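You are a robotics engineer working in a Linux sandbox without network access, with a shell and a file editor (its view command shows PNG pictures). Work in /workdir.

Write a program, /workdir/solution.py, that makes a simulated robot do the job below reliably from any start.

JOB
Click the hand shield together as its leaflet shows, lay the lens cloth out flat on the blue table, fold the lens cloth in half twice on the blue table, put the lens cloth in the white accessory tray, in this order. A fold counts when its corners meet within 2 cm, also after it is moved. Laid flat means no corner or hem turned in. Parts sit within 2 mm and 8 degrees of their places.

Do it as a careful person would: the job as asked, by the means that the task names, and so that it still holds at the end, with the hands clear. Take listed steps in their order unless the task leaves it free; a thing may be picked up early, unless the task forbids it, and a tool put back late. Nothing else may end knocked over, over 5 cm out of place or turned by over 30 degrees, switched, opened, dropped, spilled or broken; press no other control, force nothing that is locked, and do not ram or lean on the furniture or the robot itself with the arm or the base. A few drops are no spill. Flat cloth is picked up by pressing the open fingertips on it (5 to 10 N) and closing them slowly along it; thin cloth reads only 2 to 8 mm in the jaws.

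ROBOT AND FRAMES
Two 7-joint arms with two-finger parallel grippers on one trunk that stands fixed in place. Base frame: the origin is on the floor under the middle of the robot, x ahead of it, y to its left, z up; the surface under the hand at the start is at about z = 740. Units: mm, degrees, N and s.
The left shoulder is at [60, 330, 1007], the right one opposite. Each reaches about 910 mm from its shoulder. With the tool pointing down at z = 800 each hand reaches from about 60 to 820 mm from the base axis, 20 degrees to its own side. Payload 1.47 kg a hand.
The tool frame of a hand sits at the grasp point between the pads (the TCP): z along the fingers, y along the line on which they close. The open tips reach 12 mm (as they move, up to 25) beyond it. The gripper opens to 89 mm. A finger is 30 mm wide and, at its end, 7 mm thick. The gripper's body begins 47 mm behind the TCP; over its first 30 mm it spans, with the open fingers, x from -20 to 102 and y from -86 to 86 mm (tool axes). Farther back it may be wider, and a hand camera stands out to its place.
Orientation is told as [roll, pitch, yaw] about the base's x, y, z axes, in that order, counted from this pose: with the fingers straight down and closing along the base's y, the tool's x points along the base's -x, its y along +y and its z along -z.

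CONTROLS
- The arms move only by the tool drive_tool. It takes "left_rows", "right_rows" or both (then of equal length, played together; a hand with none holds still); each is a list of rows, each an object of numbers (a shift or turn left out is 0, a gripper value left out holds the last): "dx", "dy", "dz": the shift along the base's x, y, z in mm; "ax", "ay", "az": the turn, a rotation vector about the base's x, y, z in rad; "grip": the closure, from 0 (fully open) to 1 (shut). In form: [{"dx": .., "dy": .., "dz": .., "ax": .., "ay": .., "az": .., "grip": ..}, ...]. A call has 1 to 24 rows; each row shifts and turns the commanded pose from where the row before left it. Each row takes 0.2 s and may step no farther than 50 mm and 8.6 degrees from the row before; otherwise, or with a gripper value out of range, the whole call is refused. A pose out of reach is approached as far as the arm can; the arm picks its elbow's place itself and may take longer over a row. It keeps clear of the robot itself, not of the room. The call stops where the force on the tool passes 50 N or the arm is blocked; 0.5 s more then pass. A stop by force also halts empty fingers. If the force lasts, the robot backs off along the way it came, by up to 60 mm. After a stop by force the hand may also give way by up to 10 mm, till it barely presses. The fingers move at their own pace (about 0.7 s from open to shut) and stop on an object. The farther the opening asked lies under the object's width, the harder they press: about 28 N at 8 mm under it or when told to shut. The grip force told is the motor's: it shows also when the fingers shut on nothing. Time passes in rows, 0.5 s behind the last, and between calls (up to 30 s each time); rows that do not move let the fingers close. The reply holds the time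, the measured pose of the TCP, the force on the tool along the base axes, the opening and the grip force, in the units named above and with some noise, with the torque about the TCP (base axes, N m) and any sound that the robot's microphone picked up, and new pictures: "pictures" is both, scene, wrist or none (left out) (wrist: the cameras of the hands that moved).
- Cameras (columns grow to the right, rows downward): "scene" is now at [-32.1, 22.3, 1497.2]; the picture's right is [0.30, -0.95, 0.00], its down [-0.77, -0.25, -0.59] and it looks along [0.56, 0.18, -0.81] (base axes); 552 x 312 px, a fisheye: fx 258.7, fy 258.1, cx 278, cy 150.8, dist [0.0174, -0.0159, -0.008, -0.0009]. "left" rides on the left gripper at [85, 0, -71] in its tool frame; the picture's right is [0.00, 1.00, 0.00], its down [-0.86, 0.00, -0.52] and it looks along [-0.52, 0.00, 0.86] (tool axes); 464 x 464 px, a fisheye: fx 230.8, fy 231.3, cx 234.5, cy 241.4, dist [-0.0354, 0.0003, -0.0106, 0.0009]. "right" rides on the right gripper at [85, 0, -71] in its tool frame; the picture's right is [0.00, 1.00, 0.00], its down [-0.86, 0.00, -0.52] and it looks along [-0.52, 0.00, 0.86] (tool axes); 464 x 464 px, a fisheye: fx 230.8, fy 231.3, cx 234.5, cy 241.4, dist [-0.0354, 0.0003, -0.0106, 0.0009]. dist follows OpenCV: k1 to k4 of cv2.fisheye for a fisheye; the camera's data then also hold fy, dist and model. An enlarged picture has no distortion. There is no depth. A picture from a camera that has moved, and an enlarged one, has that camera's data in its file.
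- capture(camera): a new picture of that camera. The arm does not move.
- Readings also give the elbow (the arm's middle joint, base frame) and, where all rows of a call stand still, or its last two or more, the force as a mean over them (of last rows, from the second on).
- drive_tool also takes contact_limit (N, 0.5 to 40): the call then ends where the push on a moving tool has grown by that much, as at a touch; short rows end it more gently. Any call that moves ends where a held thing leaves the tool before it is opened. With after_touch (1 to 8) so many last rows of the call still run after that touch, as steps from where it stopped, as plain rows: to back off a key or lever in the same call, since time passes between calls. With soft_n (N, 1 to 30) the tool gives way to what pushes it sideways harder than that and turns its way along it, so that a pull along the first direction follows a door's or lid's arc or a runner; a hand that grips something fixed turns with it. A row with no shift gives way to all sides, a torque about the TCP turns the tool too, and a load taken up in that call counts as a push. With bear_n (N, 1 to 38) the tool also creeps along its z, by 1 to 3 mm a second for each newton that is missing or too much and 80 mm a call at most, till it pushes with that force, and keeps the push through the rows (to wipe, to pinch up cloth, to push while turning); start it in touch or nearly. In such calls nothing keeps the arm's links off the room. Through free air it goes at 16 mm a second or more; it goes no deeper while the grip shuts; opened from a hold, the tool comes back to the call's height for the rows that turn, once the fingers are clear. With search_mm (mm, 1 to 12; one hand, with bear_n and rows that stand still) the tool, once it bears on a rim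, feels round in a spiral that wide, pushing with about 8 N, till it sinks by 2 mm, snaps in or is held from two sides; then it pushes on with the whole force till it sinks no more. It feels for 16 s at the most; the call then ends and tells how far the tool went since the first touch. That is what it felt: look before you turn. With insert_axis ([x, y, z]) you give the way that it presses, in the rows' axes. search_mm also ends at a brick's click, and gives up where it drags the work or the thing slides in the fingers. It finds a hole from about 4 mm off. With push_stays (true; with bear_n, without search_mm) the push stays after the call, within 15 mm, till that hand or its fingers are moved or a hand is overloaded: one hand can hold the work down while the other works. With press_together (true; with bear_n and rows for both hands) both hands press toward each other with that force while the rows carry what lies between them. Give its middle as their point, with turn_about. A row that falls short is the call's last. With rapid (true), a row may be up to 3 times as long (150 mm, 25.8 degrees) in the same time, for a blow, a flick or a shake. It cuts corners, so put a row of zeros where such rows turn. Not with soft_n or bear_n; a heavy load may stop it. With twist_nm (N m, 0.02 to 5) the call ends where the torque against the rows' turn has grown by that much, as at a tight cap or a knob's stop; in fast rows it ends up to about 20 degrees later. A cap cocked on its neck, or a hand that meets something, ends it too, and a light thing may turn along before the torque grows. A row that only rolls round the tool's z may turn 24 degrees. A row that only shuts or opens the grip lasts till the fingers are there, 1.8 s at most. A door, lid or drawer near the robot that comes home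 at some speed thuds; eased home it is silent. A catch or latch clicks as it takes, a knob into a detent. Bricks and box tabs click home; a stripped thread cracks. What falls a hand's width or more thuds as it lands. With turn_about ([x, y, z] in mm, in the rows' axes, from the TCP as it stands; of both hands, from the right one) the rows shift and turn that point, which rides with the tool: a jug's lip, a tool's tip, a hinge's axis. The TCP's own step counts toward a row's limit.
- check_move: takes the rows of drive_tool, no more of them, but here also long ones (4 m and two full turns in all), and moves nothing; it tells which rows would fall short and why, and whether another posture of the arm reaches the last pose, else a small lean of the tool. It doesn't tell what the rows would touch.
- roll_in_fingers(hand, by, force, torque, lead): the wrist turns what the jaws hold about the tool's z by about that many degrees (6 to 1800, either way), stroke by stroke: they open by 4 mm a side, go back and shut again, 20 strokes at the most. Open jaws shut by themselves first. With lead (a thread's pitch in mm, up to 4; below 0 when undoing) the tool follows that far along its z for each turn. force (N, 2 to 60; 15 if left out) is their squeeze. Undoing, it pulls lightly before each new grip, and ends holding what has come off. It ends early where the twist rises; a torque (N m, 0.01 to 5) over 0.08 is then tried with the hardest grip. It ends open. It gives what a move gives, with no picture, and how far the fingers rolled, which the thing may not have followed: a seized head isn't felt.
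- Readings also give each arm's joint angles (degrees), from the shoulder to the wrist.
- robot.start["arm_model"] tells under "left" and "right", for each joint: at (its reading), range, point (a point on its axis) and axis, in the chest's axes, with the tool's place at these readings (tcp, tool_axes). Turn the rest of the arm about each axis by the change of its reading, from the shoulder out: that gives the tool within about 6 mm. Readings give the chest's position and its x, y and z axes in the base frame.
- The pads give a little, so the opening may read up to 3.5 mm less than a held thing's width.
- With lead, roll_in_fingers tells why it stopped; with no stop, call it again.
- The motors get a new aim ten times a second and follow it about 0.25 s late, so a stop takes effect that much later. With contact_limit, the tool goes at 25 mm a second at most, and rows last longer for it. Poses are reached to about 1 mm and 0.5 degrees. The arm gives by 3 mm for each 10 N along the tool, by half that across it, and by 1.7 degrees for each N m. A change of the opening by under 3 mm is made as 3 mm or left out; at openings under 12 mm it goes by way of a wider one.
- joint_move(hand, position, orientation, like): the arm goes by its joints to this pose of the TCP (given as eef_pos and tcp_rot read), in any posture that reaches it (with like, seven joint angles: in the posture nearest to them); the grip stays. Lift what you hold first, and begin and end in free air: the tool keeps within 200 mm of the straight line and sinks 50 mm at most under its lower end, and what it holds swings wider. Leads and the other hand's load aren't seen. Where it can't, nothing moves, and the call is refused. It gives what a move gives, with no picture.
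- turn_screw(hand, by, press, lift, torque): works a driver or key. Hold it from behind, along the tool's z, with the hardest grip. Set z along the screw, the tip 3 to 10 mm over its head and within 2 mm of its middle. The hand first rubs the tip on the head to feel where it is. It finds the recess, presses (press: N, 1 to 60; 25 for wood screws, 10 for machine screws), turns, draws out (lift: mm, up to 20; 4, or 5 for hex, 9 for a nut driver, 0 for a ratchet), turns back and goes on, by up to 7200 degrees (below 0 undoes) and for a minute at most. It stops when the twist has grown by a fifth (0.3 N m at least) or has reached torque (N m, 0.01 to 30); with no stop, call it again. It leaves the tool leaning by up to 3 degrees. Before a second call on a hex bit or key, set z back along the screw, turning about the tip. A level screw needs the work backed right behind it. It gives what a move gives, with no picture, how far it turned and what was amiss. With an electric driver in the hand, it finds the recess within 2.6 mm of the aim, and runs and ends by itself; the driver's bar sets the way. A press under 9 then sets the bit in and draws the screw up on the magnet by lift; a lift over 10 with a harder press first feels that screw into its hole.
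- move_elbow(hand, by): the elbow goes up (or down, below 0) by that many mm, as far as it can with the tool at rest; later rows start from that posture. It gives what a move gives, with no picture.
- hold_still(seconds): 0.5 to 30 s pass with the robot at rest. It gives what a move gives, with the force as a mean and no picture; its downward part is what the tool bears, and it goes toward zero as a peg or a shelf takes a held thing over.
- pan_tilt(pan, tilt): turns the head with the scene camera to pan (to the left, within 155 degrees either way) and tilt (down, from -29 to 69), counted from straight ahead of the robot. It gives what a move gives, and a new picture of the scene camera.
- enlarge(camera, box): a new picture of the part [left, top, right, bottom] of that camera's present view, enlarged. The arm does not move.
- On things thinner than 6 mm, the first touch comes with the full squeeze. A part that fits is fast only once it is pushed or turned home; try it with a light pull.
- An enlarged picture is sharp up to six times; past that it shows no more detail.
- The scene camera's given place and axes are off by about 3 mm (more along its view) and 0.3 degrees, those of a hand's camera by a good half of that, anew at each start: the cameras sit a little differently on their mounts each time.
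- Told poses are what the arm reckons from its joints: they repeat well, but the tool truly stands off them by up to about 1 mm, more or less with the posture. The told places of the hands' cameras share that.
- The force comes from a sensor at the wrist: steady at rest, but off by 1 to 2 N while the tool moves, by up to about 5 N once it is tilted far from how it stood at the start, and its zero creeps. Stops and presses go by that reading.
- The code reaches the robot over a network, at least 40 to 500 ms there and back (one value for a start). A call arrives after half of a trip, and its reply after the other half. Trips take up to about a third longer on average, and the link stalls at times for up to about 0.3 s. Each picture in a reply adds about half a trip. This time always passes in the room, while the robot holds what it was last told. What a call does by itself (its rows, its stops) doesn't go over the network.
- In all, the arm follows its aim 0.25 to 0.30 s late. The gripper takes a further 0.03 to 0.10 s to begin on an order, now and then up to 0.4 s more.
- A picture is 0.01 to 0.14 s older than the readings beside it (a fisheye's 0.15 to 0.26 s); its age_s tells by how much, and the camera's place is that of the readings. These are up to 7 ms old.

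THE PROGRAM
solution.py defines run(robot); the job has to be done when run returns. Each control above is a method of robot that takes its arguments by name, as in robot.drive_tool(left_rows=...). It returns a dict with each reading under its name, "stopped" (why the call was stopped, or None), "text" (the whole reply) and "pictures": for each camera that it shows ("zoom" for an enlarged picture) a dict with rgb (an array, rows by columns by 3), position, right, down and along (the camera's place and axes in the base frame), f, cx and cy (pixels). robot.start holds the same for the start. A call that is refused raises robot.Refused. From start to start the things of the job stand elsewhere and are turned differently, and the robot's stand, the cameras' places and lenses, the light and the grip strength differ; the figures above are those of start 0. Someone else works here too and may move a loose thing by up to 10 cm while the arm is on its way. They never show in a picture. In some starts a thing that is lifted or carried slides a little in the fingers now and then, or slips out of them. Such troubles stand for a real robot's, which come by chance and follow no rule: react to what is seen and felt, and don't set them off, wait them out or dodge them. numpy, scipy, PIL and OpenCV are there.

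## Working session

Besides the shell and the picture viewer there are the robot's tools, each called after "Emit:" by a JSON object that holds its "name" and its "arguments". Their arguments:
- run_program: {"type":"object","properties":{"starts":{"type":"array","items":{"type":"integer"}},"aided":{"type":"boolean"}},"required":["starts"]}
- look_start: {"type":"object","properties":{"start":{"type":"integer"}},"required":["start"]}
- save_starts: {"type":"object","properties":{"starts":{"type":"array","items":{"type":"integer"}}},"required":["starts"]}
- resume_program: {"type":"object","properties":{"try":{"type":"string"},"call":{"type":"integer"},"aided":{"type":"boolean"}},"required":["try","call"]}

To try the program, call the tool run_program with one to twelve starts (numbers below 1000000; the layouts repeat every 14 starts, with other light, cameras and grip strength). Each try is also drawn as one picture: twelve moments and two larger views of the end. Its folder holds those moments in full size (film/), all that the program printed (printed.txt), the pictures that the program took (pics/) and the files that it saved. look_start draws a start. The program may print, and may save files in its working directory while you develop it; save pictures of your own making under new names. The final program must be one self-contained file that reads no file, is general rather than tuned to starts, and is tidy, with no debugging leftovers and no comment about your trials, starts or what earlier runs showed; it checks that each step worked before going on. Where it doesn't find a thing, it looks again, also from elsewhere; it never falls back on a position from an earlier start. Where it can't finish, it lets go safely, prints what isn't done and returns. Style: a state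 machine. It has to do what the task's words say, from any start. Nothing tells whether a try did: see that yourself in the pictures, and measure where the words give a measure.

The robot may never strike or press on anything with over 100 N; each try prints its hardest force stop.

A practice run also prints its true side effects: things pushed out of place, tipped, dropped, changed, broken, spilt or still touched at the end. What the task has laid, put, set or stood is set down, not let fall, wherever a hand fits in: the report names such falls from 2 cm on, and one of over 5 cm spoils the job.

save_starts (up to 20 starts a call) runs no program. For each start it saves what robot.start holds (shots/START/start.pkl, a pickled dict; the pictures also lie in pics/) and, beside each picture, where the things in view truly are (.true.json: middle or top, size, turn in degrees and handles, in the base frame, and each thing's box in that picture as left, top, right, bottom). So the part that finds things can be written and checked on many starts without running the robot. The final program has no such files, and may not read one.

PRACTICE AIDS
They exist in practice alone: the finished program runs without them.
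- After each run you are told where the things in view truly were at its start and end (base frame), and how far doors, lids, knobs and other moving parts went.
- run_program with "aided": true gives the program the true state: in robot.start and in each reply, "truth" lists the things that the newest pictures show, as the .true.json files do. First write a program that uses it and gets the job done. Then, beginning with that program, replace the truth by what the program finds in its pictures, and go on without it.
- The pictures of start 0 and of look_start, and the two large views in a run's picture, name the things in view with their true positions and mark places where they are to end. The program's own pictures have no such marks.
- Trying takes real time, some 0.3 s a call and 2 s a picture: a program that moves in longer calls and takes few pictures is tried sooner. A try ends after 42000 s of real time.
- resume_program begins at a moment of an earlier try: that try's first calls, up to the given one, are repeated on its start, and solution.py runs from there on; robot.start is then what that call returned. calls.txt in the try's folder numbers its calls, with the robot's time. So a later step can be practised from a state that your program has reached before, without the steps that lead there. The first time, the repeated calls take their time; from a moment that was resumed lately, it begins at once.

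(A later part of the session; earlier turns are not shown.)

```bash
cd /workdir/dev; cat core.py
```

```text
import math
from collections import Counter
from contextlib import suppress
from enum import Enum

import cv2
import numpy as np
from scipy import interpolate, ndimage, optimize
from scipy.spatial.transform import Rotation

DOWN = np.diag([-1.0, 1.0, -1.0])
UP = np.array([0.0, 0.0, 1.0])
CAMERA_IN_TOOL = np.array([85.0, 0.0, -71.0])
STILL = [{}, {}]
TABLE = 740.0


class Trouble(Exception):
    """A step did not work."""


class Slip(Trouble):
    """What a hand held has left it."""


# ---------------------------------------------------------------- geometry

def unit(v):
    v = np.asarray(v, float)
    return v / max(np.linalg.norm(v), 1e-9)


def length(v):
    return float(np.linalg.norm(v))


def at(xy, z):
    return np.array([xy[0], xy[1], z], float)


def heading(degrees):
    return np.array([math.cos(math.radians(degrees)), math.sin(math.radians(degrees))])


def bearing(v):
    return math.degrees(math.atan2(v[1], v[0]))


def wrap(degrees, period=360.0):
    return (degrees + period / 2) % period - period / 2


def turn(axis, degrees):
    return Rotation.from_rotvec(unit(axis) * math.radians(degrees)).as_matrix()


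def rotvec(matrix):
    return Rotation.from_matrix(matrix).as_rotvec()


def tool(yaw, lean=0.0, toward=0.0):
    """Fingers down, turned by yaw, then leant so that they point toward a bearing."""
    return turn(at(heading(toward - 90), 0), lean) @ turn(UP, yaw) @ DOWN


def frame(along, closing):
    """The tool's axes from the way the fingers point and the line on which they close."""
    z = unit(along)
    y = unit(closing - z * np.dot(closing, z))
    return np.column_stack([np.cross(y, z), y, z])


def angles_of(axes):
    return [float(a) for a in Rotation.from_matrix(axes @ DOWN.T).as_euler("xyz", degrees=True)]


def grip_for(opening):
    return float(np.clip(1 - opening / 88.8, 0, 1))


class Pose:
    """Where a thing is: its origin and its axes."""

    def __init__(self, origin, axes=np.eye(3)):
        self.origin, self.axes = np.array(origin, float), axes

    @property
    def yaw(self):
        return bearing(self.axes[:, 0])

    @property
    def tilt(self):
        return math.degrees(math.acos(np.clip(self.axes[2, 2], -1, 1)))

    def __call__(self, points):
        return self.origin + np.asarray(points, float) @ self.axes.T

    def __matmul__(self, other):
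        return Pose(self(other.origin), self.axes @ other.axes)

    def inverse(self):
        return Pose(-self.origin @ self.axes, self.axes.T)

    def nudged(self, by):
        """Shifted (mm) and turned (degrees) along its own axes."""
        return self @ Pose(by[:3], Rotation.from_rotvec(by[3:], degrees=True).as_matrix())


def level(xy, z, yaw):
    return Pose(at(xy, z), turn(UP, yaw))


# ---------------------------------------------------------------- cameras

def project(pic, points):
    d = np.asarray(points, float) - pic["position"]
    x, y, z = d @ pic["right"], d @ pic["down"], d @ pic["along"]
    if pic.get("model") == "fisheye":
        r = np.maximum(np.hypot(x, y), 1e-9)
        t = np.arctan2(r, z)
        s = t * np.polyval(np.r_[pic["dist"][::-1], 1], t * t) / r
    else:
        s = 1 / np.maximum(z, 1e-6)
    return np.stack([pic["cx"] + pic["f"] * x * s, pic["cy"] + pic.get("fy", pic["f"]) * y * s], -1)


def rays(pic, pixels):
    pixels = np.asarray(pixels, float)
    x = (pixels[..., 0] - pic["cx"]) / pic["f"]
    y = (pixels[..., 1] - pic["cy"]) / pic.get("fy", pic["f"])
    z = np.ones_like(x)
    if pic.get("model") == "fisheye":
        r = np.maximum(np.hypot(x, y), 1e-9)
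        t = r.copy()
        for _ in range(8):
            t = r / np.polyval(np.r_[pic["dist"][::-1], 1], np.minimum(t, 1.5) ** 2)
        x, y, z = x * np.sin(t) / r, y * np.sin(t) / r, np.cos(t)
    d = x[..., None] * pic["right"] + y[..., None] * pic["down"] + z[..., None] * pic["along"]
    return d / np.linalg.norm(d, axis=-1, keepdims=True)


def on_plane(pic, pixels, z):
    d = rays(pic, pixels)
    return pic["position"] + d * ((z - pic["position"][2]) / d[..., 2])[..., None]


def mounted(pic, hand):
    """A hand camera's data with the tool at this pose."""
    return dict(pic, position=hand(CAMERA_IN_TOOL), right=hand.axes[:, 1],
                down=hand.axes @ [-0.856, 0, -0.517], along=hand.axes @ [-0.517, 0, 0.856])


def box_round(pic, points):
    """The part of the picture that holds these points."""
    pixels = project(pic, points)
    height, width = pic["rgb"].shape[:2]
    low = np.clip(pixels.min(0), 0, [width - 20, height - 20])
    high = np.clip(pixels.max(0), low + 20, [width, height])
    return [int(low[0]), int(low[1]), int(high[0]), int(high[1])]


def square(centre, half, z):
    return np.array([[centre[0] + a * half, centre[1] + b * half, z] for a in (-1, 0, 1) for b in (-1, 0, 1)])


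class Plan:
    """A picture redrawn on a level plane as seen from above: rows run along x, columns along y."""

    def __init__(self, pic, centre, half, z, step=1.0):
        self.pic, self.z, self.step = pic, z, step
        half = np.broadcast_to(half, 2)
        self.origin = np.asarray(centre[:2], float) - half
        i, j = np.mgrid[:int(2 * half[0] / step) + 1, :int(2 * half[1] / step) + 1]
        self.x, self.y = self.origin[0] + i * step, self.origin[1] + j * step
        pixels = project(pic, np.dstack([self.x, self.y, np.full(i.shape, z)])).astype(np.float32)
        height, width = pic["rgb"].shape[:2]
        self.seen = (pixels >= 0).all(2) & (pixels[..., 0] <= width - 1) & (pixels[..., 1] <= height - 1)
        self.rgb = cv2.remap(np.ascontiguousarray(pic["rgb"]), pixels[..., 0], pixels[..., 1], cv2.INTER_LINEAR)

    def place(self, cells):
        """Base x, y of (column, row) cells."""
        return self.origin + np.asarray(cells, float)[..., ::-1] * self.step

    def cell(self, xy):
        return ((np.asarray(xy, float)[..., :2] - self.origin) / self.step)[..., ::-1]


# ---------------------------------------------------------------- arms

class Kinematics:
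    """The arm's own model: where the tool is for given joints, and the reverse."""

    def __init__(self, model, chest, chest_axes):
        axes = np.array(chest_axes, float).T
        self.zero = np.radians(model["at"])
        self.limits = np.radians(model["range"])
        self.points = np.array(model["point"]) @ axes.T + chest
        self.axes = np.array([unit(axes @ a) for a in model["axis"]])
        self.tcp = axes @ model["tcp"] + chest
        self.tool = axes @ np.array(model["tool_axes"]).T
        self.shoulder = self.points[0]

    def forward(self, joints):
        spin, shift = np.eye(3), np.zeros(3)
        points, axes = [], []
        turns = Rotation.from_rotvec(self.axes * (joints - self.zero)[:, None]).as_matrix()
        for point, axis, step in zip(self.points, self.axes, turns):
            points.append(spin @ point + shift)
            axes.append(spin @ axis)
            shift = shift + spin @ (point - step @ point)
            spin = spin @ step
        return spin @ self.tcp + shift, spin @ self.tool, np.array(points), np.array(axes)

    def solve(self, position, axes, seed):
        """Joints near the seed that reach the pose, or None."""
        joints = np.array(seed, float)
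        for _ in range(60):
            p, r, points, joint_axes = self.forward(joints)
            error = np.r_[(position - p) / 300, rotvec(axes @ r.T)]
            if length(error) < 1e-3:
                return joints
            jacobian = np.vstack([np.cross(joint_axes, p - points).T / 300, joint_axes.T])
            step = jacobian.T @ np.linalg.solve(jacobian @ jacobian.T + 2e-3 * np.eye(6), error)
            joints = joints + step * min(1, 0.4 / max(np.abs(step).max(), 1e-9))
        return None

    def margin(self, joints):
        """Degrees left to the nearest joint limit or to the stretched elbow."""
        room = np.minimum(joints - self.limits[:, 0], self.limits[:, 1] - joints)
        return float(min(np.degrees(room).min(), np.degrees(joints[3]) - 22))

    def posture(self, position, axes):
        """Elbow-up joints for the pose, or None."""
        reach = position - self.shoulder
        first = math.radians(bearing(reach)) * self.axes[0][2]
        best = None
        for last in (-2.0, 0.0, 2.0):
            joints = self.solve(position, axes, [first, 0.3, 0, 1.7, 0, 1.2, last])
            if joints is not None:
                joints[6] = wrap(joints[6], 2 * math.pi)
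                cost = abs(joints[2]) + abs(joints[4])
                if self.margin(joints) > 0 and (best is None or cost < best[0]):
                    best = cost, joints
        return None if best is None else best[1]

    def ease(self, hand):
        """The margin of the joints with the tool at this pose."""
        joints = self.posture(hand.origin, hand.axes)
        return -1.0 if joints is None else self.margin(joints)


class Arm:
    """One arm with its camera. It keeps track of the commanded pose, from which drive_tool's rows count."""

    def __init__(self, rig, name):
        start = rig.robot.start
        self.rig, self.name, self.side = rig, name, 1 if name == "left" else -1
        self.model = Kinematics(start["arm_model"][name], np.array(start["chest position"]), start["chest axes"])
        self.lens, self.eye = None, CAMERA_IN_TOOL
        self.sync()

    def reading(self, key):
        return self.rig.last[f"{self.name}_{key}"]

    @property
    def position(self):
        return np.array(self.reading("eef_pos"), float)

    @property
    def axes(self):
        return Rotation.from_euler("xyz", self.reading("tcp_rot"), degrees=True).as_matrix() @ DOWN

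    @property
    def pose(self):
        return Pose(self.position, self.axes)

    @property
    def joints(self):
        return np.radians(self.reading("joint angles"))

    @property
    def opening(self):
        return float(self.reading("grip_width"))

    @property
    def force(self):
        return np.array(self.reading("wrist_force"), float)

    @property
    def torque(self):
        return 1000 * np.array(self.reading("torque"), float)

    def holds(self, width):
        return abs(self.opening - width) < 4.5 and self.reading("grasp_force") > 6

    @property
    def loaded(self):
        return self.opening > 15 and self.reading("grasp_force") > 6

    def sync(self):
        self.aim, self.aim_axes = self.position, self.axes

    def rows(self, position=None, axes=None, opening=None, speed=240.0, count=None):
        """Rows for a straight move from the commanded pose, which is moved on to its end."""
        position = self.aim if position is None else np.asarray(position, float)
        axes = self.aim_axes if axes is None else axes
        shift, spin = position - self.aim, rotvec(axes @ self.aim_axes.T)
        count = count or max(1, math.ceil(length(shift) / (0.2 * speed)), math.ceil(length(spin) / 0.145))
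        row = dict(zip(("dx", "dy", "dz", "ax", "ay", "az"), map(float, np.r_[shift, spin] / count)))
        if opening is not None:
            row["grip"] = grip_for(opening)
        self.aim, self.aim_axes = position.copy(), axes
        return [dict(row) for _ in range(count)]

    def drive(self, rows, **options):
        return self.rig.drive({self: rows}, **options)

    def move(self, position=None, axes=None, opening=None, speed=240.0, **options):
        return self.drive(self.rows(position, axes, opening, speed), **options)

    def home_in(self, goal):
        """Correct the command until the readings show the goal, along the tool's x."""
        for _ in range(3):
            way = goal.axes[:, 0]
            miss = (goal.origin - self.position) @ way
            if abs(miss) < 0.6:
                return
            self.drive(self.rows(self.aim + 0.7 * miss * way) + STILL)

    def feel(self, position, limit=4.0):
        """Move slowly; tells whether the tool touched something on the way."""
        return bool(self.move(position, speed=25, contact_limit=limit)["stopped"])

    def travel(self, position, axes, opening=None):
        """Go through free air to a pose, by the joints where a straight move would wind up the wrist."""
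        position = np.asarray(position, float)
        goal = self.model.posture(position, axes)
        if goal is None:
            raise Trouble(f"the {self.name} hand does not reach {np.round(position)}")
        if np.abs(goal - self.joints)[[2, 4]].max() > 1.2 or not self.passable(position, axes):
            self.move(at(self.aim, max(self.aim[2], 910)))
            self.aim, self.aim_axes = at(position, max(position[2], 910)), axes
            self.rig.call([self], "joint_move", hand=self.name, position=self.aim.tolist(),
                          orientation=angles_of(axes), like=np.degrees(goal).tolist())
            self.sync()
        self.drive(self.rows(position, axes, opening) + STILL)

    def passable(self, position, axes):
        """Whether the joints keep off their limits on the straight way to a pose."""
        joints, spin = self.joints, rotvec(axes @ self.aim_axes.T)
        count = max(1, math.ceil(length(position - self.aim) / 120), math.ceil(length(spin) / 0.5))
        for s in np.arange(1, count + 1) / count:
            joints = self.model.solve(self.aim + s * (position - self.aim),
                                      Rotation.from_rotvec(s * spin).as_matrix() @ self.aim_axes, joints)
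            if joints is None or self.model.margin(joints) < 3:
                return False
        return True

    def park(self):
        self.travel([330, 480 * self.side, 1020], tool(180))

    def look(self, points=None):
        """A picture of the hand's camera, enlarged round the points if there are any."""
        if points is None:
            pic = self.rig.capture(self.name)
        else:
            pic = self.rig.enlarge(self.name, box_round(mounted(self.lens, self.pose), points))
        return dict(pic, position=self.pose(self.eye))


class Rig:
    """The robot with its two arms and its latest readings."""

    def __init__(self, robot):
        self.robot, self.last, self.snapped = robot, robot.start, False
        self.arms = self.left, self.right = Arm(self, "left"), Arm(self, "right")

    def note(self, reply):
        self.last = {**self.last, **reply}
        self.snapped |= "snap" in reply["text"]
        return reply

    def call(self, arms, control, **arguments):
        """Use a control that moves these arms."""
        try:
            return self.note(getattr(self.robot, control)(**arguments))
        except self.robot.Refused as refusal:
            for arm in arms:
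                arm.sync()
            raise Trouble(str(refusal)) from refusal

    def drive(self, plan, **options):
        """Play rows for one or both arms. Any stop but an expected touch is a Trouble."""
        count = max(len(rows) for rows in plan.values())
        plan = {arm: rows + [{}] * (count - len(rows)) for arm, rows in plan.items()}
        for first in range(0, count, 24):
            part = {f"{arm.name}_rows": rows[first:first + 24] for arm, rows in plan.items()}
            reply = self.call(plan, "drive_tool", **part, **options)
            if reply["stopped"]:
                break
        for arm in plan:
            if reply["stopped"] or "bear_n" in options or length(arm.aim - arm.position) > 12 + length(arm.force):
                arm.sync()
        if reply["stopped"] and not ("contact_limit" in options and "changed by" in reply["stopped"]):
            raise (Slip if "left the tool" in reply["stopped"] else Trouble)(reply["stopped"])
        return reply

    def capture(self, camera):
        return self.robot.capture(camera=camera)["pictures"][camera]

    def enlarge(self, camera, box):
        return self.robot.enlarge(camera=camera, box=box)["pictures"]["zoom"]
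```

```bash
cd /workdir/dev; cat cloth0.py
```

```text
# ---------------------------------------------------------------- seeing the cloth

SIDE = 293.0


def yellow(rgb):
    r, g, b = shades(rgb)
    return (g - b > 0.16 * g + 4) & (g > 0.7 * r) & (r > 0.95 * g) & ((g - b > 0.36 * g) | (r > 245))


def across(way):
    """A quarter turn to the right."""
    return np.array([way[1], -way[0]])


class Shape:
    """The cloth's outline in a plan."""

    def __init__(self, plan, allowed=True, glare=6.0):
        self.plan = plan
        r, g, b = shades(plan.rgb)
        sure = biggest(ndimage.binary_opening(yellow(plan.rgb) & plan.seen & allowed, iterations=2))
        pale = (((r - b > 4) & (g > 0.7 * r)) | (np.minimum(r, g) > 248)) & plan.seen & allowed
        self.mask = ndimage.binary_fill_holes(ndimage.binary_dilation(sure, iterations=int(glare / plan.step), mask=pale | sure))
        self.area = self.mask.sum() * plan.step ** 2
        if self.area < 200:
            raise Trouble("the cloth is not in view")
        contours = cv2.findContours(self.mask.astype(np.uint8), cv2.RETR_EXTERNAL, cv2.CHAIN_APPROX_NONE)[0]
        self.outline = plan.place(max(contours, key=len)[:, 0])
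        self.middle = self.centre_of(self.mask)

    def centre_of(self, mask):
        return np.array([self.plan.x[mask].mean(), self.plan.y[mask].mean()])

    def within(self, point, radius):
        return self.mask & (np.hypot(self.plan.x - point[0], self.plan.y - point[1]) < radius)

    def extreme(self, way, near=(0, 0), radius=np.inf):
        """The point of the outline that lies farthest along a way."""
        distance = np.linalg.norm(self.outline - near, axis=1)
        points = self.outline[distance <= max(radius, distance.min() + 10)]
        return points[np.argmax(points @ way)]

    def inward(self, tip):
        return unit(self.centre_of(self.within(tip, 45)) - tip)

    def gap(self, point):
        """How far a point lies outside the cloth."""
        return max(0.0, -cv2.pointPolygonTest(self.outline.astype(np.float32), tuple(map(float, point)), True))

    def rectangle(self):
        """The corners of the rectangle on which the sides lie: near right, near left, far left, far right."""
        slant = wrap(cv2.minAreaRect(self.outline.astype(np.float32))[2], 90)
        for _ in range(3):
            axes = np.array([heading(slant), heading(slant + 90)])
            local = (self.outline - self.middle) @ axes.T
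            ends, turns, weights = np.zeros((2, 2)), [], []
            for k, j in np.ndindex(2, 2):
                along, out = local[:, 1 - k], local[:, k]
                side = (np.abs(along) < 0.7 * np.abs(along).max()) & ((2 * j - 1) * out > 0.5 * ((2 * j - 1) * out).max())
                if side.sum() < 10:
                    raise Trouble("the cloth has no four sides")
                ends[k, j] = np.median(out[side])
                turns.append(np.polyfit(along[side], out[side], 1)[0] * (2 * k - 1))
                weights.append(float(side.sum()) ** 2)
            slant += math.degrees(np.average(turns, weights=weights))
        return np.array([self.middle + [ends[0, i], ends[1, j]] @ axes for i, j in ((0, 0), (0, 1), (1, 1), (1, 0))])

    def misfit(self, corners):
        """How far the cloth stays short of a rectangle's corners and sides, and how far it sticks out of it."""
        sides = [self.gap(a + s * (b - a)) for a, b in zip(corners, np.roll(corners, 1, 0)) for s in np.linspace(0.15, 0.85, 12)]
        out = -min(cv2.pointPolygonTest(corners.astype(np.float32), tuple(map(float, p)), True) for p in self.outline[::3])
        return max(self.gap(corner) for corner in corners), max(sides), out

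    def foothold(self, target, opening, yaw, lean, allowed):
        """The place nearest to the target at which the low edges of both fingertips stand on the cloth."""
        plan = self.plan
        reach = int((opening / 2 + 16) / plan.step)
        grid = np.moveaxis(np.mgrid[-reach:reach + 1, -reach:reach + 1], 0, 2) * plan.step
        ahead, aside = grid @ heading(yaw - 180) * np.sign(lean), grid @ heading(yaw + 90)
        cost = np.where(self.mask & allowed, np.hypot(plan.x - target[0], plan.y - target[1]), np.inf)
        for finger in (aside - opening / 2, -aside - opening / 2):
            sole = ((ahead >= -2) & (ahead <= 6) & (finger >= -2) & (finger <= 7)).astype(np.float32)
            cover = cv2.filter2D(self.mask.astype(np.float32), -1, sole / sole.sum(), borderType=cv2.BORDER_CONSTANT)
            cost += 90 * np.maximum(0.92 - cover, 0)
        cell = np.unravel_index(cost.argmin(), cost.shape)
        if np.isinf(cost[cell]):
            raise Trouble("the fingertips find no room on the cloth")
        return np.array([plan.x[cell], plan.y[cell]])


def measures(corners):
    """A rectangle's depth, width and slant."""
    return length(corners[3] - corners[0]), length(corners[1] - corners[0]), bearing(corners[3] - corners[0])


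def hems(pic, point, outward):
    """Where the outer hem of two layers passes a point, and how far inside it the upper hem shows as a bright line."""
    outs, asides = np.arange(-40, 20, 0.2), np.arange(-16, 17.0)
    spots = at(point, TABLE + 1.5) + outs[:, None, None] * at(outward, 0) + asides[:, None] * at(across(outward), 0)
    r, _, b = (shade.reshape(spots.shape[:2]) for shade in colours(pic, spots.reshape(-1, 3)))
    fall = -ndimage.gaussian_filter1d(r - b, 2, axis=0, order=1)
    if np.median(fall.max(0)) < 3:
        raise Trouble("the hem is not where it was")
    slope, outer = np.polyfit(asides, ndimage.median_filter(outs[fall.argmax(0)], 7), 1)
    ridges = ndimage.gaussian_filter1d(b, 1, axis=0) - ndimage.gaussian_filter1d(b, 4, axis=0)
    insets, slopes = np.arange(2, 20, 0.2), slope + np.arange(-0.2, 0.2, 0.01)
    rows = (outer - insets[:, None, None] + slopes[:, None] * asides - outs[0]) / 0.2
    scores = np.percentile(ndimage.map_coordinates(ridges, np.broadcast_arrays(rows, asides - asides[0]), order=1), 25, axis=2).max(1)
    clear = scores.max() > 0.6 * np.percentile(np.abs(ridges[outs < outer - 3]), 85)
    return point + outer * outward, float(insets[scores.argmax()]) if clear else 0.0


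# ---------------------------------------------------------------- handling cloth

TIP = 25.0
WRIST_REACH = 622.0


def stance(tip, yaw, lean=0.0, toward=0.0):
    """How a hand stands: the middle of its fingertips, its yaw, and its lean as a vector."""
    return np.r_[tip, yaw, lean * heading(toward)]


def shifted(place, dx=0.0, dy=0.0, dz=0.0):
    return place + [dx, dy, dz, 0, 0, 0]


def axes_at(place):
    return tool(place[3], length(place[4:]), bearing(place[4:]))


def azimuth(arm, point):
    return bearing(np.asarray(point[:2]) - arm.model.shoulder[:2])


def wrist_distance(arm, tip, along):
    flange = tip - 272 * along - arm.model.shoulder
    return length(flange - 76 * unit(flange - along * (flange @ along)))


def pose_at(arm, place):
    """The tool's position and axes for a stance, leant outward as far as the reach asks for."""
    best = None
    for extra in range(70):
        axes = axes_at(place + np.r_[0, 0, 0, 0, extra * heading(azimuth(arm, place))])
        distance = wrist_distance(arm, place[:3], axes[:, 2])
        if best is None or distance < best[0] - 0.3:
            best = distance, axes
        if distance <= WRIST_REACH:
            break
    return place[:3] - TIP * best[1][:, 2], best[1]


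def tip_of(arm):
    return arm.aim + TIP * arm.aim_axes[:, 2]


def stance_from(tip, axes, yaw):
    """The stance with these axes, its yaw told within half a turn of this one."""
    lean, toward = math.degrees(math.acos(min(1, -axes[2, 2]))), bearing(axes[:, 2])
    upright = turn(at(heading(toward - 90), 0), -lean) @ axes[:, 0]
    return stance(tip, yaw + wrap(bearing(upright) + 180 - yaw), lean, toward)


def stance_of(arm, yaw=230.0):
    return stance_from(tip_of(arm), arm.aim_axes, yaw)


def footing(arm, contact, yaw, lean):
    """The stance in which the low edge of the fingertips stands on the contact. A positive lean raises the camera."""
    def leant(by):
        return stance(at(contact, TABLE) + 14 * np.sign(by) * tool(yaw, by, yaw - 180)[:, 0], yaw, by, yaw - 180)

    while 0 < lean < 48 and wrist_distance(arm, leant(lean)[:3], axes_at(leant(lean))[:, 2]) > WRIST_REACH - 1:
        lean += 1
    return leant(lean)


def follow(paths, speed=220.0, opening=None, **options):
    """Take each hand through its stances, the hands in step."""
    plan = {arm: [] for arm in paths}
    last = {arm: stance_of(arm, path[0][3]) for arm, path in paths.items()}
    for goals in zip(*paths.values()):
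        legs = {arm: goal - last[arm] for arm, goal in zip(paths, goals)}
        count = max(math.ceil(max(length(leg[:3]) / (0.2 * speed), length(leg[3:]) / 7.8, 1)) for leg in legs.values())
        for share in np.arange(1, count + 1) / count:
            poses = {arm: pose_at(arm, last[arm] + share * leg) for arm, leg in legs.items()}
            parts = max(math.ceil(max(length(position - arm.aim) / 49.5, length(rotvec(axes @ arm.aim_axes.T)) / 0.148, 1))
                        for arm, (position, axes) in poses.items())
            for arm, pose in poses.items():
                plan[arm] += arm.rows(*pose, opening, count=parts)
        last = dict(zip(paths, goals))
    return next(iter(paths)).rig.drive(plan, **options)


def poised(place, opening, height=4.0):
    """The stance that holds the opened fingertips so high over their place; they shorten as they open."""
    short = TIP - np.interp(opening, [0, 28, 51, 63, 75, 88], [24.7, 25.2, 22.9, 20.6, 17.6, 12.6])
    return shifted(place, *(short * axes_at(place)[:, 2] + height * UP))


def press(arms, force, rows=3 * [{}]):
    """Bear down on the table while the rows play."""
    arms[0].rig.drive({arm: rows for arm in arms}, bear_n=force, insert_axis=[0, 0, -1])


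def reaches(arm, point):
    """Whether the hand can stand on a point of the table."""
    place = footing(arm, point, 180 + azimuth(arm, point), 47)
    return wrist_distance(arm, place[:3], axes_at(place)[:, 2]) <= WRIST_REACH + 3


def has_cloth(arm):
    return 0.25 < arm.opening < 20 and arm.reading("grasp_force") > 1


def settle(places, opening):
    """Bring the opened fingertips down to just over their places."""
    follow({arm: [poised(place, opening, 28), poised(place, opening)] for arm, place in places.items()}, opening=opening)


def pinch(places, opening):
    """Press the open fingertips on the cloth, close them along it and lift a little: the hands that have got too little."""
    arms = list(places)
    settle(places, opening)
    press(arms, 8)
    with suppress(Slip):
        arms[0].rig.drive({arm: [{"grip": 1.0}, {}] for arm in arms})
        arms[0].rig.drive({arm: arm.rows(arm.aim + 12 * UP, count=2) for arm in arms})
    for arm in arms:
        arm.sync()
    return [arm for arm in arms if arm.opening < 1.2]


def rub(arm, place, opening, shift, spin=0.0):
    """Press lightly on the cloth with open fingers, and move what they stand on."""
    follow({arm: [shifted(place, dz=60)]}, opening=opening)
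    settle({arm: place}, opening)
    press([arm], 3)
    press([arm], 3, arm.rows(arm.aim + at(shift, 0), turn(UP, spin) @ arm.aim_axes, speed=90 if length(shift) > 20 else 25) + STILL[:1])
    arm.move(arm.aim + 35 * UP)


def let_go(arms, opening=26.0):
    """Open a little, draw the fingers off along themselves and rise."""
    arms[0].rig.drive({arm: arm.rows(opening=opening) + [{}] + arm.rows(arm.aim - 30 * arm.aim_axes[:, 2], speed=80)
                       + arm.rows(arm.aim + 40 * UP) for arm in arms})


def look_over(arm, point, height):
    """Hold the hand's camera high over a point."""
    for lean in (6, 12, 20, 28, 36):
        axes = tool(180, lean, 0)
        position = at(point, TABLE + height) - axes @ CAMERA_IN_TOOL + [0.7 * height * math.tan(math.radians(8 - lean)), 0, 0]
        if wrist_distance(arm, position + TIP * axes[:, 2], axes[:, 2]) <= WRIST_REACH:
            break
    arm.travel(position, axes)
    return arm.look()
```

```bash
cd /workdir/dev; cat cloth.py
```

```text
# ---------------------------------------------------------------- the lens cloth

class Cloth:
    """Spreading the lens cloth, folding it and drawing it into the tray."""

    def __init__(self, rig, zone, tray):
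        self.rig, self.zone, self.tray, self.left, self.right = rig, zone, tray, rig.left, rig.right
        self.outward = azimuth(self.right, zone(60, 60))
        self.shape = self.corners = None

    # ---- looking

    def clear_right(self):
        """Take the right hand out of the picture and out of the left arm's way."""
        now, zone = stance_of(self.right), self.zone
        if now[1] > zone(0, -200)[1] or now[2] < TABLE + 200:
            follow({self.right: [shifted(now, dy=-25, dz=max(0, TABLE + 115 - now[2])), stance(zone(10, -150, 150), now[3], 15, 90)]})
            self.right.travel(*pose_at(self.right, stance(zone(10, -230, 250), 225)))

    def survey(self):
        """Find the cloth's outline from high up, and the rectangle that it fills, if there is one."""
        for u, v in ((170, 195), (130, 420), (120, 60)):
            plan = Plan(look_over(self.left, self.zone(u, v), 350), self.zone(u, v), 235, TABLE + 2)
            with suppress(Trouble):
                self.shape = Shape(plan, (plan.y > self.zone(0, -25)[1]) & (plan.x > self.zone(-25, 0)[0]))
                if self.shape.area > 5000:
                    break
        else:
            raise Trouble("the cloth is not in sight")
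        self.corners = None
        with suppress(Trouble):
            corners = self.shape.rectangle()
            if abs(self.shape.area / np.prod(measures(corners)[:2]) - 1) < 0.13:
                self.corners = corners

    def see(self, arm, point, half):
        """The cloth round a point, as this hand's camera shows it from nearby."""
        arm.drive(STILL[:1])
        close = half < 80
        plan = Plan(arm.look(square(point, half, TABLE) if close else None), point, half + 10, TABLE + 2, 0.5 if close else 1.0)
        return Shape(plan, plan.y > self.zone(0, 3)[1], 20 if close else 6)

    def fills(self, depths, widths, slack):
        """Whether the cloth fills a rectangle with sides in these ranges."""
        if self.corners is None:
            return False
        depth, width, _ = measures(self.corners)
        return depths[0] <= depth <= depths[1] and widths[0] <= width <= widths[1] and max(self.shape.misfit(self.corners)) <= slack

    @property
    def overhangs(self):
        return self.shape.outline[:, 0].min() < self.zone(-3, 0)[0]

    @property
    def spread_out(self):
        return self.shape.area > 0.55 * SIDE ** 2 and self.fills((170, 320), (225, 320), 50)

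    @property
    def flat(self):
        return self.fills((282, 305), (282, 305), 9) and not self.overhangs

    @property
    def halved(self):
        return self.fills((283, 315), (135, 168), 18)

    @property
    def quartered(self):
        return self.fills((135, 172), (135, 172), 22)

    @property
    def side_turned_in(self):
        return not self.fills((225, 320), (282, 305), 14)

    @property
    def placed(self):
        """Whether the spread cloth lies where both hands can work on it."""
        corners = self.corners
        grasp = (corners[0] + corners[3]) / 2 + [0, 14] if self.flat else corners[0] + 16
        return (not self.overhangs and reaches(self.right, grasp) and abs(measures(corners)[2]) < 18
                and (corners > self.zone(0, 12)).all() and (corners < self.zone(350, 385)).all())

    @property
    def stowed(self):
        pic = self.tray.find()
        self.shape = Shape(Plan(pic, self.tray.pose.origin, 200, TABLE + 8), glare=2)
        self.corners = self.shape.rectangle()
        return self.quartered and self.tray.distance(self.shape.outline).max() < 0

    # ---- holding

    @property
    def span(self):
        return length(tip_of(self.left) - tip_of(self.right))

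    def check_hold(self, arms):
        if not all(map(has_cloth, arms)):
            raise Slip("the cloth has slipped from the fingers")

    def both(self, pairs, speed=220.0):
        """Take the right and the left hand through pairs of stances."""
        follow({self.right: [pair[0] for pair in pairs], self.left: [pair[1] for pair in pairs]}, speed)

    def lifted(self, by):
        return [shifted(stance_of(arm), dz=by) for arm in (self.right, self.left)]

    def foothold(self, arm, shape, target, opening, yaw, lean):
        """The stance for a pinch near a target, with the fingers clear of the front edge, the board and the tray."""
        places = np.dstack([shape.plan.x, shape.plan.y])
        room = (places > self.zone(4, 12) + (opening / 2 + 8) * np.abs(heading(yaw + 90))).all(2)
        room &= np.abs(self.tray.distance(places)) > opening / 2 + 18
        return footing(arm, shape.foothold(target, opening, yaw, lean, room), yaw, lean)

    def take_corners(self, goals):
        """Pinch corners after a closer look. Goals tell for each hand the corner, the way into the cloth, its yaw and its lean."""
        for opening in (45, 50, 56):
            follow({arm: [shifted(footing(arm, tip + 25 * inward, yaw, lean), dz=95)] for arm, (tip, inward, yaw, lean) in goals.items()},
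                   opening=opening)
            places = {}
            for arm, (tip, inward, yaw, lean) in goals.items():
                shape = self.see(arm, tip + 15 * inward, 60)
                tip = shape.extreme(-inward, tip, 40)
                places[arm], goals[arm] = self.foothold(arm, shape, tip, opening, yaw, lean), (tip, shape.inward(tip), yaw, lean)
            goals = {arm: goals[arm] for arm in pinch(places, opening)}
            if not goals:
                return
        raise Trouble("the fingers have not caught the corner")

    def corner(self, way):
        """The outline's corner toward a bearing, and the way into the cloth from there."""
        tip = self.shape.extreme(heading(way))
        return tip, self.shape.inward(tip)

    def set_down(self):
        """Bring what the hands hold over the table, let go of it and take the right hand away."""
        held = {arm: stance_of(arm) for arm in self.rig.arms if has_cloth(arm)}
        if held:
            ahead = max(0, self.zone(270, 0)[0] - max(place[0] for place in held.values()))
            follow({arm: [shifted(place, dz=max(0, TABLE + 50 - place[2])), shifted(place, ahead, dz=TABLE + 48 - place[2])]
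                    for arm, place in held.items()}, 170)
        low = [arm for arm in self.rig.arms if tip_of(arm)[2] < TABLE + 80]
        if low:
            let_go(low, 45)
        self.clear_right()

    # ---- spreading

    def pair(self, u, v, height, span, lean, yaws=(0, 180)):
        """The stances of the two hands with a hem between them along the front edge."""
        lean = min(lean, np.interp(self.zone.origin[0], [325, 365], [45, 27]))  # close to the trunk, it keeps the arms apart
        return (stance(self.zone(u, v, height), 180 + self.outward + yaws[0], lean, self.outward),
                stance(self.zone(u, v + span, height), yaws[1]))

    def stretch(self):
        """Move the left hand away from the right until the hem between them is taut."""
        left = self.left
        self.check_hold(self.rig.arms)
        taut = left.move(left.aim + [0, max(262 - self.span, 1), 0], speed=60, contact_limit=3.0)["stopped"]
        return self.span - (6 if taut else 0)

    def comb(self, taut=True, yaws=(0, 180), far=290):
        """Hang the cloth beyond the front edge and draw it over that edge, which opens what is turned in."""
        span = np.clip(self.span - 8, 175, 255)
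        self.both([self.pair(20, 55, 290, span, 42, yaws), self.pair(-48, 55, 285, span, 45, yaws)])
        span = self.stretch() if taut else span
        self.both([self.pair(*step, span, lean, yaws) for *step, lean in ((-48, 50, 100, 42), (0, 45, 58, 30), (far, 40, 48, 25))], 170)
        self.check_hold(self.rig.arms)
        return span

    def trail(self, way):
        """Lift the cloth by a point toward this bearing and draw it over the front edge, so that a corner comes last."""
        left, zone, tip = self.left, self.zone, self.shape.extreme(heading(way))
        if self.shape.area > 0.3 * SIDE ** 2:  # held at a corner, it would hang with two corners together
            tip = self.shape.extreme(heading(way - 75), tip, 85)
        place = self.foothold(left, self.shape, tip, 44, 180, 8)
        follow({left: [shifted(place, dz=110)]}, opening=44)
        if pinch({left: place}, 44):
            raise Trouble("the fingers have not caught the cloth")
        follow({left: [shifted(place, dz=220)] + [stance(zone(*step), 180) for step in (
            (0, 70, 400), (-60, 30, 380), (-60, 25, 140), (0, 25, 60), (195, 90, 60))]})
        self.check_hold([left])

    def take_tail(self):
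        """Draw the trailing cloth on until its last corner lies on the table, and take that with the right hand."""
        left, right, zone = self.left, self.right, self.zone
        follow({right: [stance(zone(*step), 180 + self.outward, 35, self.outward) for step in ((-10, -100, 150), (0, 15, 115))]}, opening=45)
        for _ in range(7):
            shape = self.see(right, zone(80, 95), 120)
            tip = shape.outline[np.argmax(np.linalg.norm(shape.outline - tip_of(left)[:2], axis=1))]
            short = shape.outline[:, 0].min() < zone(14, 0)[0]
            if not short and tip[1] > zone(0, 30)[1]:
                break
            step = at(28 * heading(25 if short else 70), 36 if short else 0)
            follow({left: [shifted(stance_of(left), *step)]}, 120)
        self.check_hold([left])
        if length(at(tip, TABLE) - tip_of(left)) < 215 or not reaches(right, tip + 18 * shape.inward(tip)):
            raise Trouble("no corner trails within reach")
        self.take_corners({right: (tip, shape.inward(tip), 180 + self.outward, 25)})

    def take_next_corner(self):
        """Comb the cloth out, and change the left hand over to the corner that then trails."""
        self.both([self.lifted(50)])
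        self.comb(taut=False)
        let_go([self.left], 45)
        self.survey()
        tip, inward = self.corner(-165)
        if length(tip - tip_of(self.right)[:2]) < 190:
            raise Trouble("the cloth is still doubled")
        self.take_corners({self.left: (tip, inward, 180 + np.clip(bearing(inward), -60, 45), 12)})

    def spread(self):
        """Comb the cloth out from two neighbouring corners and leave it on the table."""
        self.both([self.lifted(50)])
        self.comb()
        self.set_down()

    def lay_back(self):
        """Lift the cloth by its near corners, lay it toward the robot and let them hang over the front edge."""
        slant, yaws = measures(self.corners)[2], (0, 135)
        self.take_corners({self.right: (*self.corner(slant - 135), 180 + self.outward, 20), self.left: (*self.corner(slant + 135), 135, 12)})
        span = self.span - 4
        self.both([self.lifted(40)])
        if self.combing:
            span = self.comb(yaws=yaws, far=240)
            self.both([self.pair(250, 48, 315, span, 25, yaws)])
        else:
            self.both([self.pair(150, 48, 220, span, 25, yaws), self.pair(235, 48, 315, span, 25, yaws)])
            span = self.stretch()
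        self.both([self.pair(275, 48, 315, span, 25, yaws)])
        self.both([self.pair(*step, span, lean, yaws) for *step, lean in ((220, 48, 280, 25), (0, 52, 58, 33), (-48, 52, 14, 38))], 150)
        self.rig.drive({arm: arm.rows(opening=45) + STILL[:1] + arm.rows(arm.aim + [-8, 0, 90]) for arm in self.rig.arms})
        self.clear_right()

    def turn_round(self):
        """Lift the cloth by its right side and comb it out from there, which turns it by a quarter."""
        slant = measures(self.corners)[2]
        self.take_corners({self.right: (*self.corner(slant - 135), 170 + self.outward, 20), self.left: (*self.corner(slant - 45), 135, 12)})
        span = self.span - 12
        right = stance(self.zone(30, 50, 250), 190 + self.outward, 40, self.outward)
        self.both([self.lifted(120), (right, stance(right[:3] + at(span * heading(45), 0), 180))])
        self.comb(yaws=(15, 225), far=285)
        self.set_down()

    def slide(self):
        """Slide the spread cloth to the middle of the zone, drawing it on the line that also turns it straight."""
        depth, width, slant = measures(self.corners)
        axes, centre = np.array([heading(slant), heading(slant + 90)]), self.corners.mean(0)
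        hidden = max(0, SIDE - depth) if self.overhangs else 0
        shift = self.zone(22 + depth / 2 + hidden, 36 + width / 2) - centre
        moment = -math.radians(slant) * (0.38 * SIDE) ** 2
        if length(shift) < abs(moment) / 190:
            shift = abs(moment) / 190 * unit(shift + [10, 0])
        line = centre + np.clip(moment / length(shift), -95, 95) * across(unit(shift)) + np.arange(200.0)[:, None] * unit(shift)
        beyond = np.maximum(np.abs((line - centre) @ axes.T) - [depth / 2 - 28, width / 2 - 50], 0).sum(1)
        contact = line[np.flatnonzero(beyond <= beyond.min())[-1]]
        contact = np.maximum(contact, self.zone(22, 60))
        rub(self.left, stance(at(contact, TABLE), 180 + slant), 70, shift + math.radians(slant) * across(contact - centre), -slant)

    # ---- folding

    def crease(self, grip, u, v, height, way=90.0, pitch=90.0, roll=0.0):
        """The stances of the two hands that hold a crease from this point of the zone along a bearing."""
        span, pitches = grip
        return [stance_from(at(self.zone(u, v) + far * heading(way), TABLE + height + 14 * math.sin(math.radians(abs(lean)))),
                            turn(at(heading(way), 0), roll) @ tool(way + 180, lean, way), way + 180)
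                for far, lean in ((0, min(pitch, pitches[0])), (span, pitches[1]))]

    def hang(self, way, v):
        """Lift the crease and draw the two halves over the front edge. Tells the hands' distance and their leans."""
        held = self.lifted(0)
        grip = length(held[1][:2] - held[0][:2]), [place[4:] @ heading(way) for place in held]
        self.both([self.lifted(135), self.crease(grip, 60, v, 160), self.crease(grip, -48, v, 155)], 140)
        self.check_hold(self.rig.arms)
        self.both([self.crease(grip, -48, v, 85), self.crease(grip, 15, v, 68)], 110)
        return grip

    def middle_line(self):
        """The middles of the cloth's right and left sides."""
        return (self.corners[0] + self.corners[3]) / 2, (self.corners[1] + self.corners[2]) / 2

    def fold_once(self):
        """Lift the cloth by both ends of its middle line, lay the halves on each other and swing them round to the board."""
        right, left = self.right, self.left
        a, b = self.middle_line()
        line, way = unit(b - a), bearing(b - a)
        early = -5 * across(line)  # the near half comes on top and gains on the other as it is laid
        places = {right: footing(right, a + early + 14 * line, way + 180, 30), left: footing(left, b + early - 8 * line, way + 180, -12)}
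        follow({arm: [shifted(place, dz=110)] for arm, place in places.items()})
        if pinch(places, 50):
            raise Trouble("the fingers have not caught the cloth")
        grip = self.hang(way, 95)
        self.both([self.crease(grip, *step) for step in (
            (55, 95, 45, 84), (70, 95, 28, 70), (72, 95, 20, 55, 40), (68, 90, 16, 42, 36, 10),
            (60, 80, 14, 30, 30, 18), (50, 60, 12, 17, 20, 22), (42, 34, 10, 7, 12, 22))], 130)
        let_go(self.rig.arms)
        self.clear_right()

    def bare_lower_hem(self, hem, line):
        """The fingers catch only what they stand on: nudge the upper layer until a few mm of the lower one show."""
        left, yaw = self.left, bearing(line) + 180
        for nudges in range(4):
            follow({left: [shifted(footing(left, hem, yaw, 3), dz=30)]}, opening=50)
            left.drive(STILL[:1])
            hem, bare = hems(left.look(square(hem, 30, TABLE)), hem, line)
            if 4 <= bare <= 11 or nudges == 3:
                return hem
            rub(left, footing(left, hem - (max(bare, 3) + 7) * line, yaw, -12), 50, (bare - 7) * line)

    def fold_again(self):
        """The same with the strip, which is laid straight ahead."""
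        right, left = self.right, self.left
        a, b = self.middle_line()
        line, way = unit(b - a), bearing(b - a)
        place = footing(right, a + max(28, self.zone(0, 60)[1] - a[1]) * line, way + 180, 47)
        follow({right: [shifted(place, dz=110)], left: [shifted(footing(left, b, way + 180, 3), dz=130)]}, opening=50)
        hem = self.bare_lower_hem(b, line)
        if pinch({right: place, left: footing(left, hem - 4 * line, way + 180, -12)}, 48):
            raise Trouble("the fingers have not caught the cloth")
        grip = self.hang(way, 55)
        self.both([self.crease(grip, 130, 55, 26), self.crease(grip, 178, 55, 11)], 110)
        let_go(self.rig.arms)
        self.clear_right()

    def stow(self):
        """Draw the folded cloth by its closed corner, which ties all layers, round to the tray and in along its diagonal."""
        left, zone, tray = self.left, self.zone, self.tray.pose
        way = bearing(self.corners[3] - self.corners[1])
        place = footing(left, self.corners[3] - 27 * heading(way), way + 180, -6)
        left.travel(*pose_at(left, shifted(place, dz=90)))
        if pinch({left: place}, 46):
            raise Trouble("the fingers have not caught the cloth")
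        entry = heading(tray.yaw + 135)
        start, end = place[:2], tray.origin[:2] + 58 * entry
        knots = np.array([start, start + 95 * heading(way + 50), zone(305, 150), zone(305, 290), end - 250 * entry, end])
        points = interpolate.BSpline([0, 0, 0, 0, 0.35, 0.6, 1, 1, 1, 1], knots, 3)(np.linspace(0, 1, 33))
        path = []
        for before, point in zip(points, points[1:]):
            way += math.degrees(length(point - before) / 121 * math.sin(math.radians(bearing(point - before) - way)))
            height = np.interp(length(point - end), [0, 110, 190, 260, 330], [18, 36, 50, 50, 24])
            path.append(stance(at(point, TABLE + height), way + 180, 6, way + 180))
        follow({left: path}, 160)
        self.check_hold([left])
        press([left], 3, [{}, {}, {"grip": grip_for(50)}, {}])
        left.move(left.aim + 80 * UP)
```

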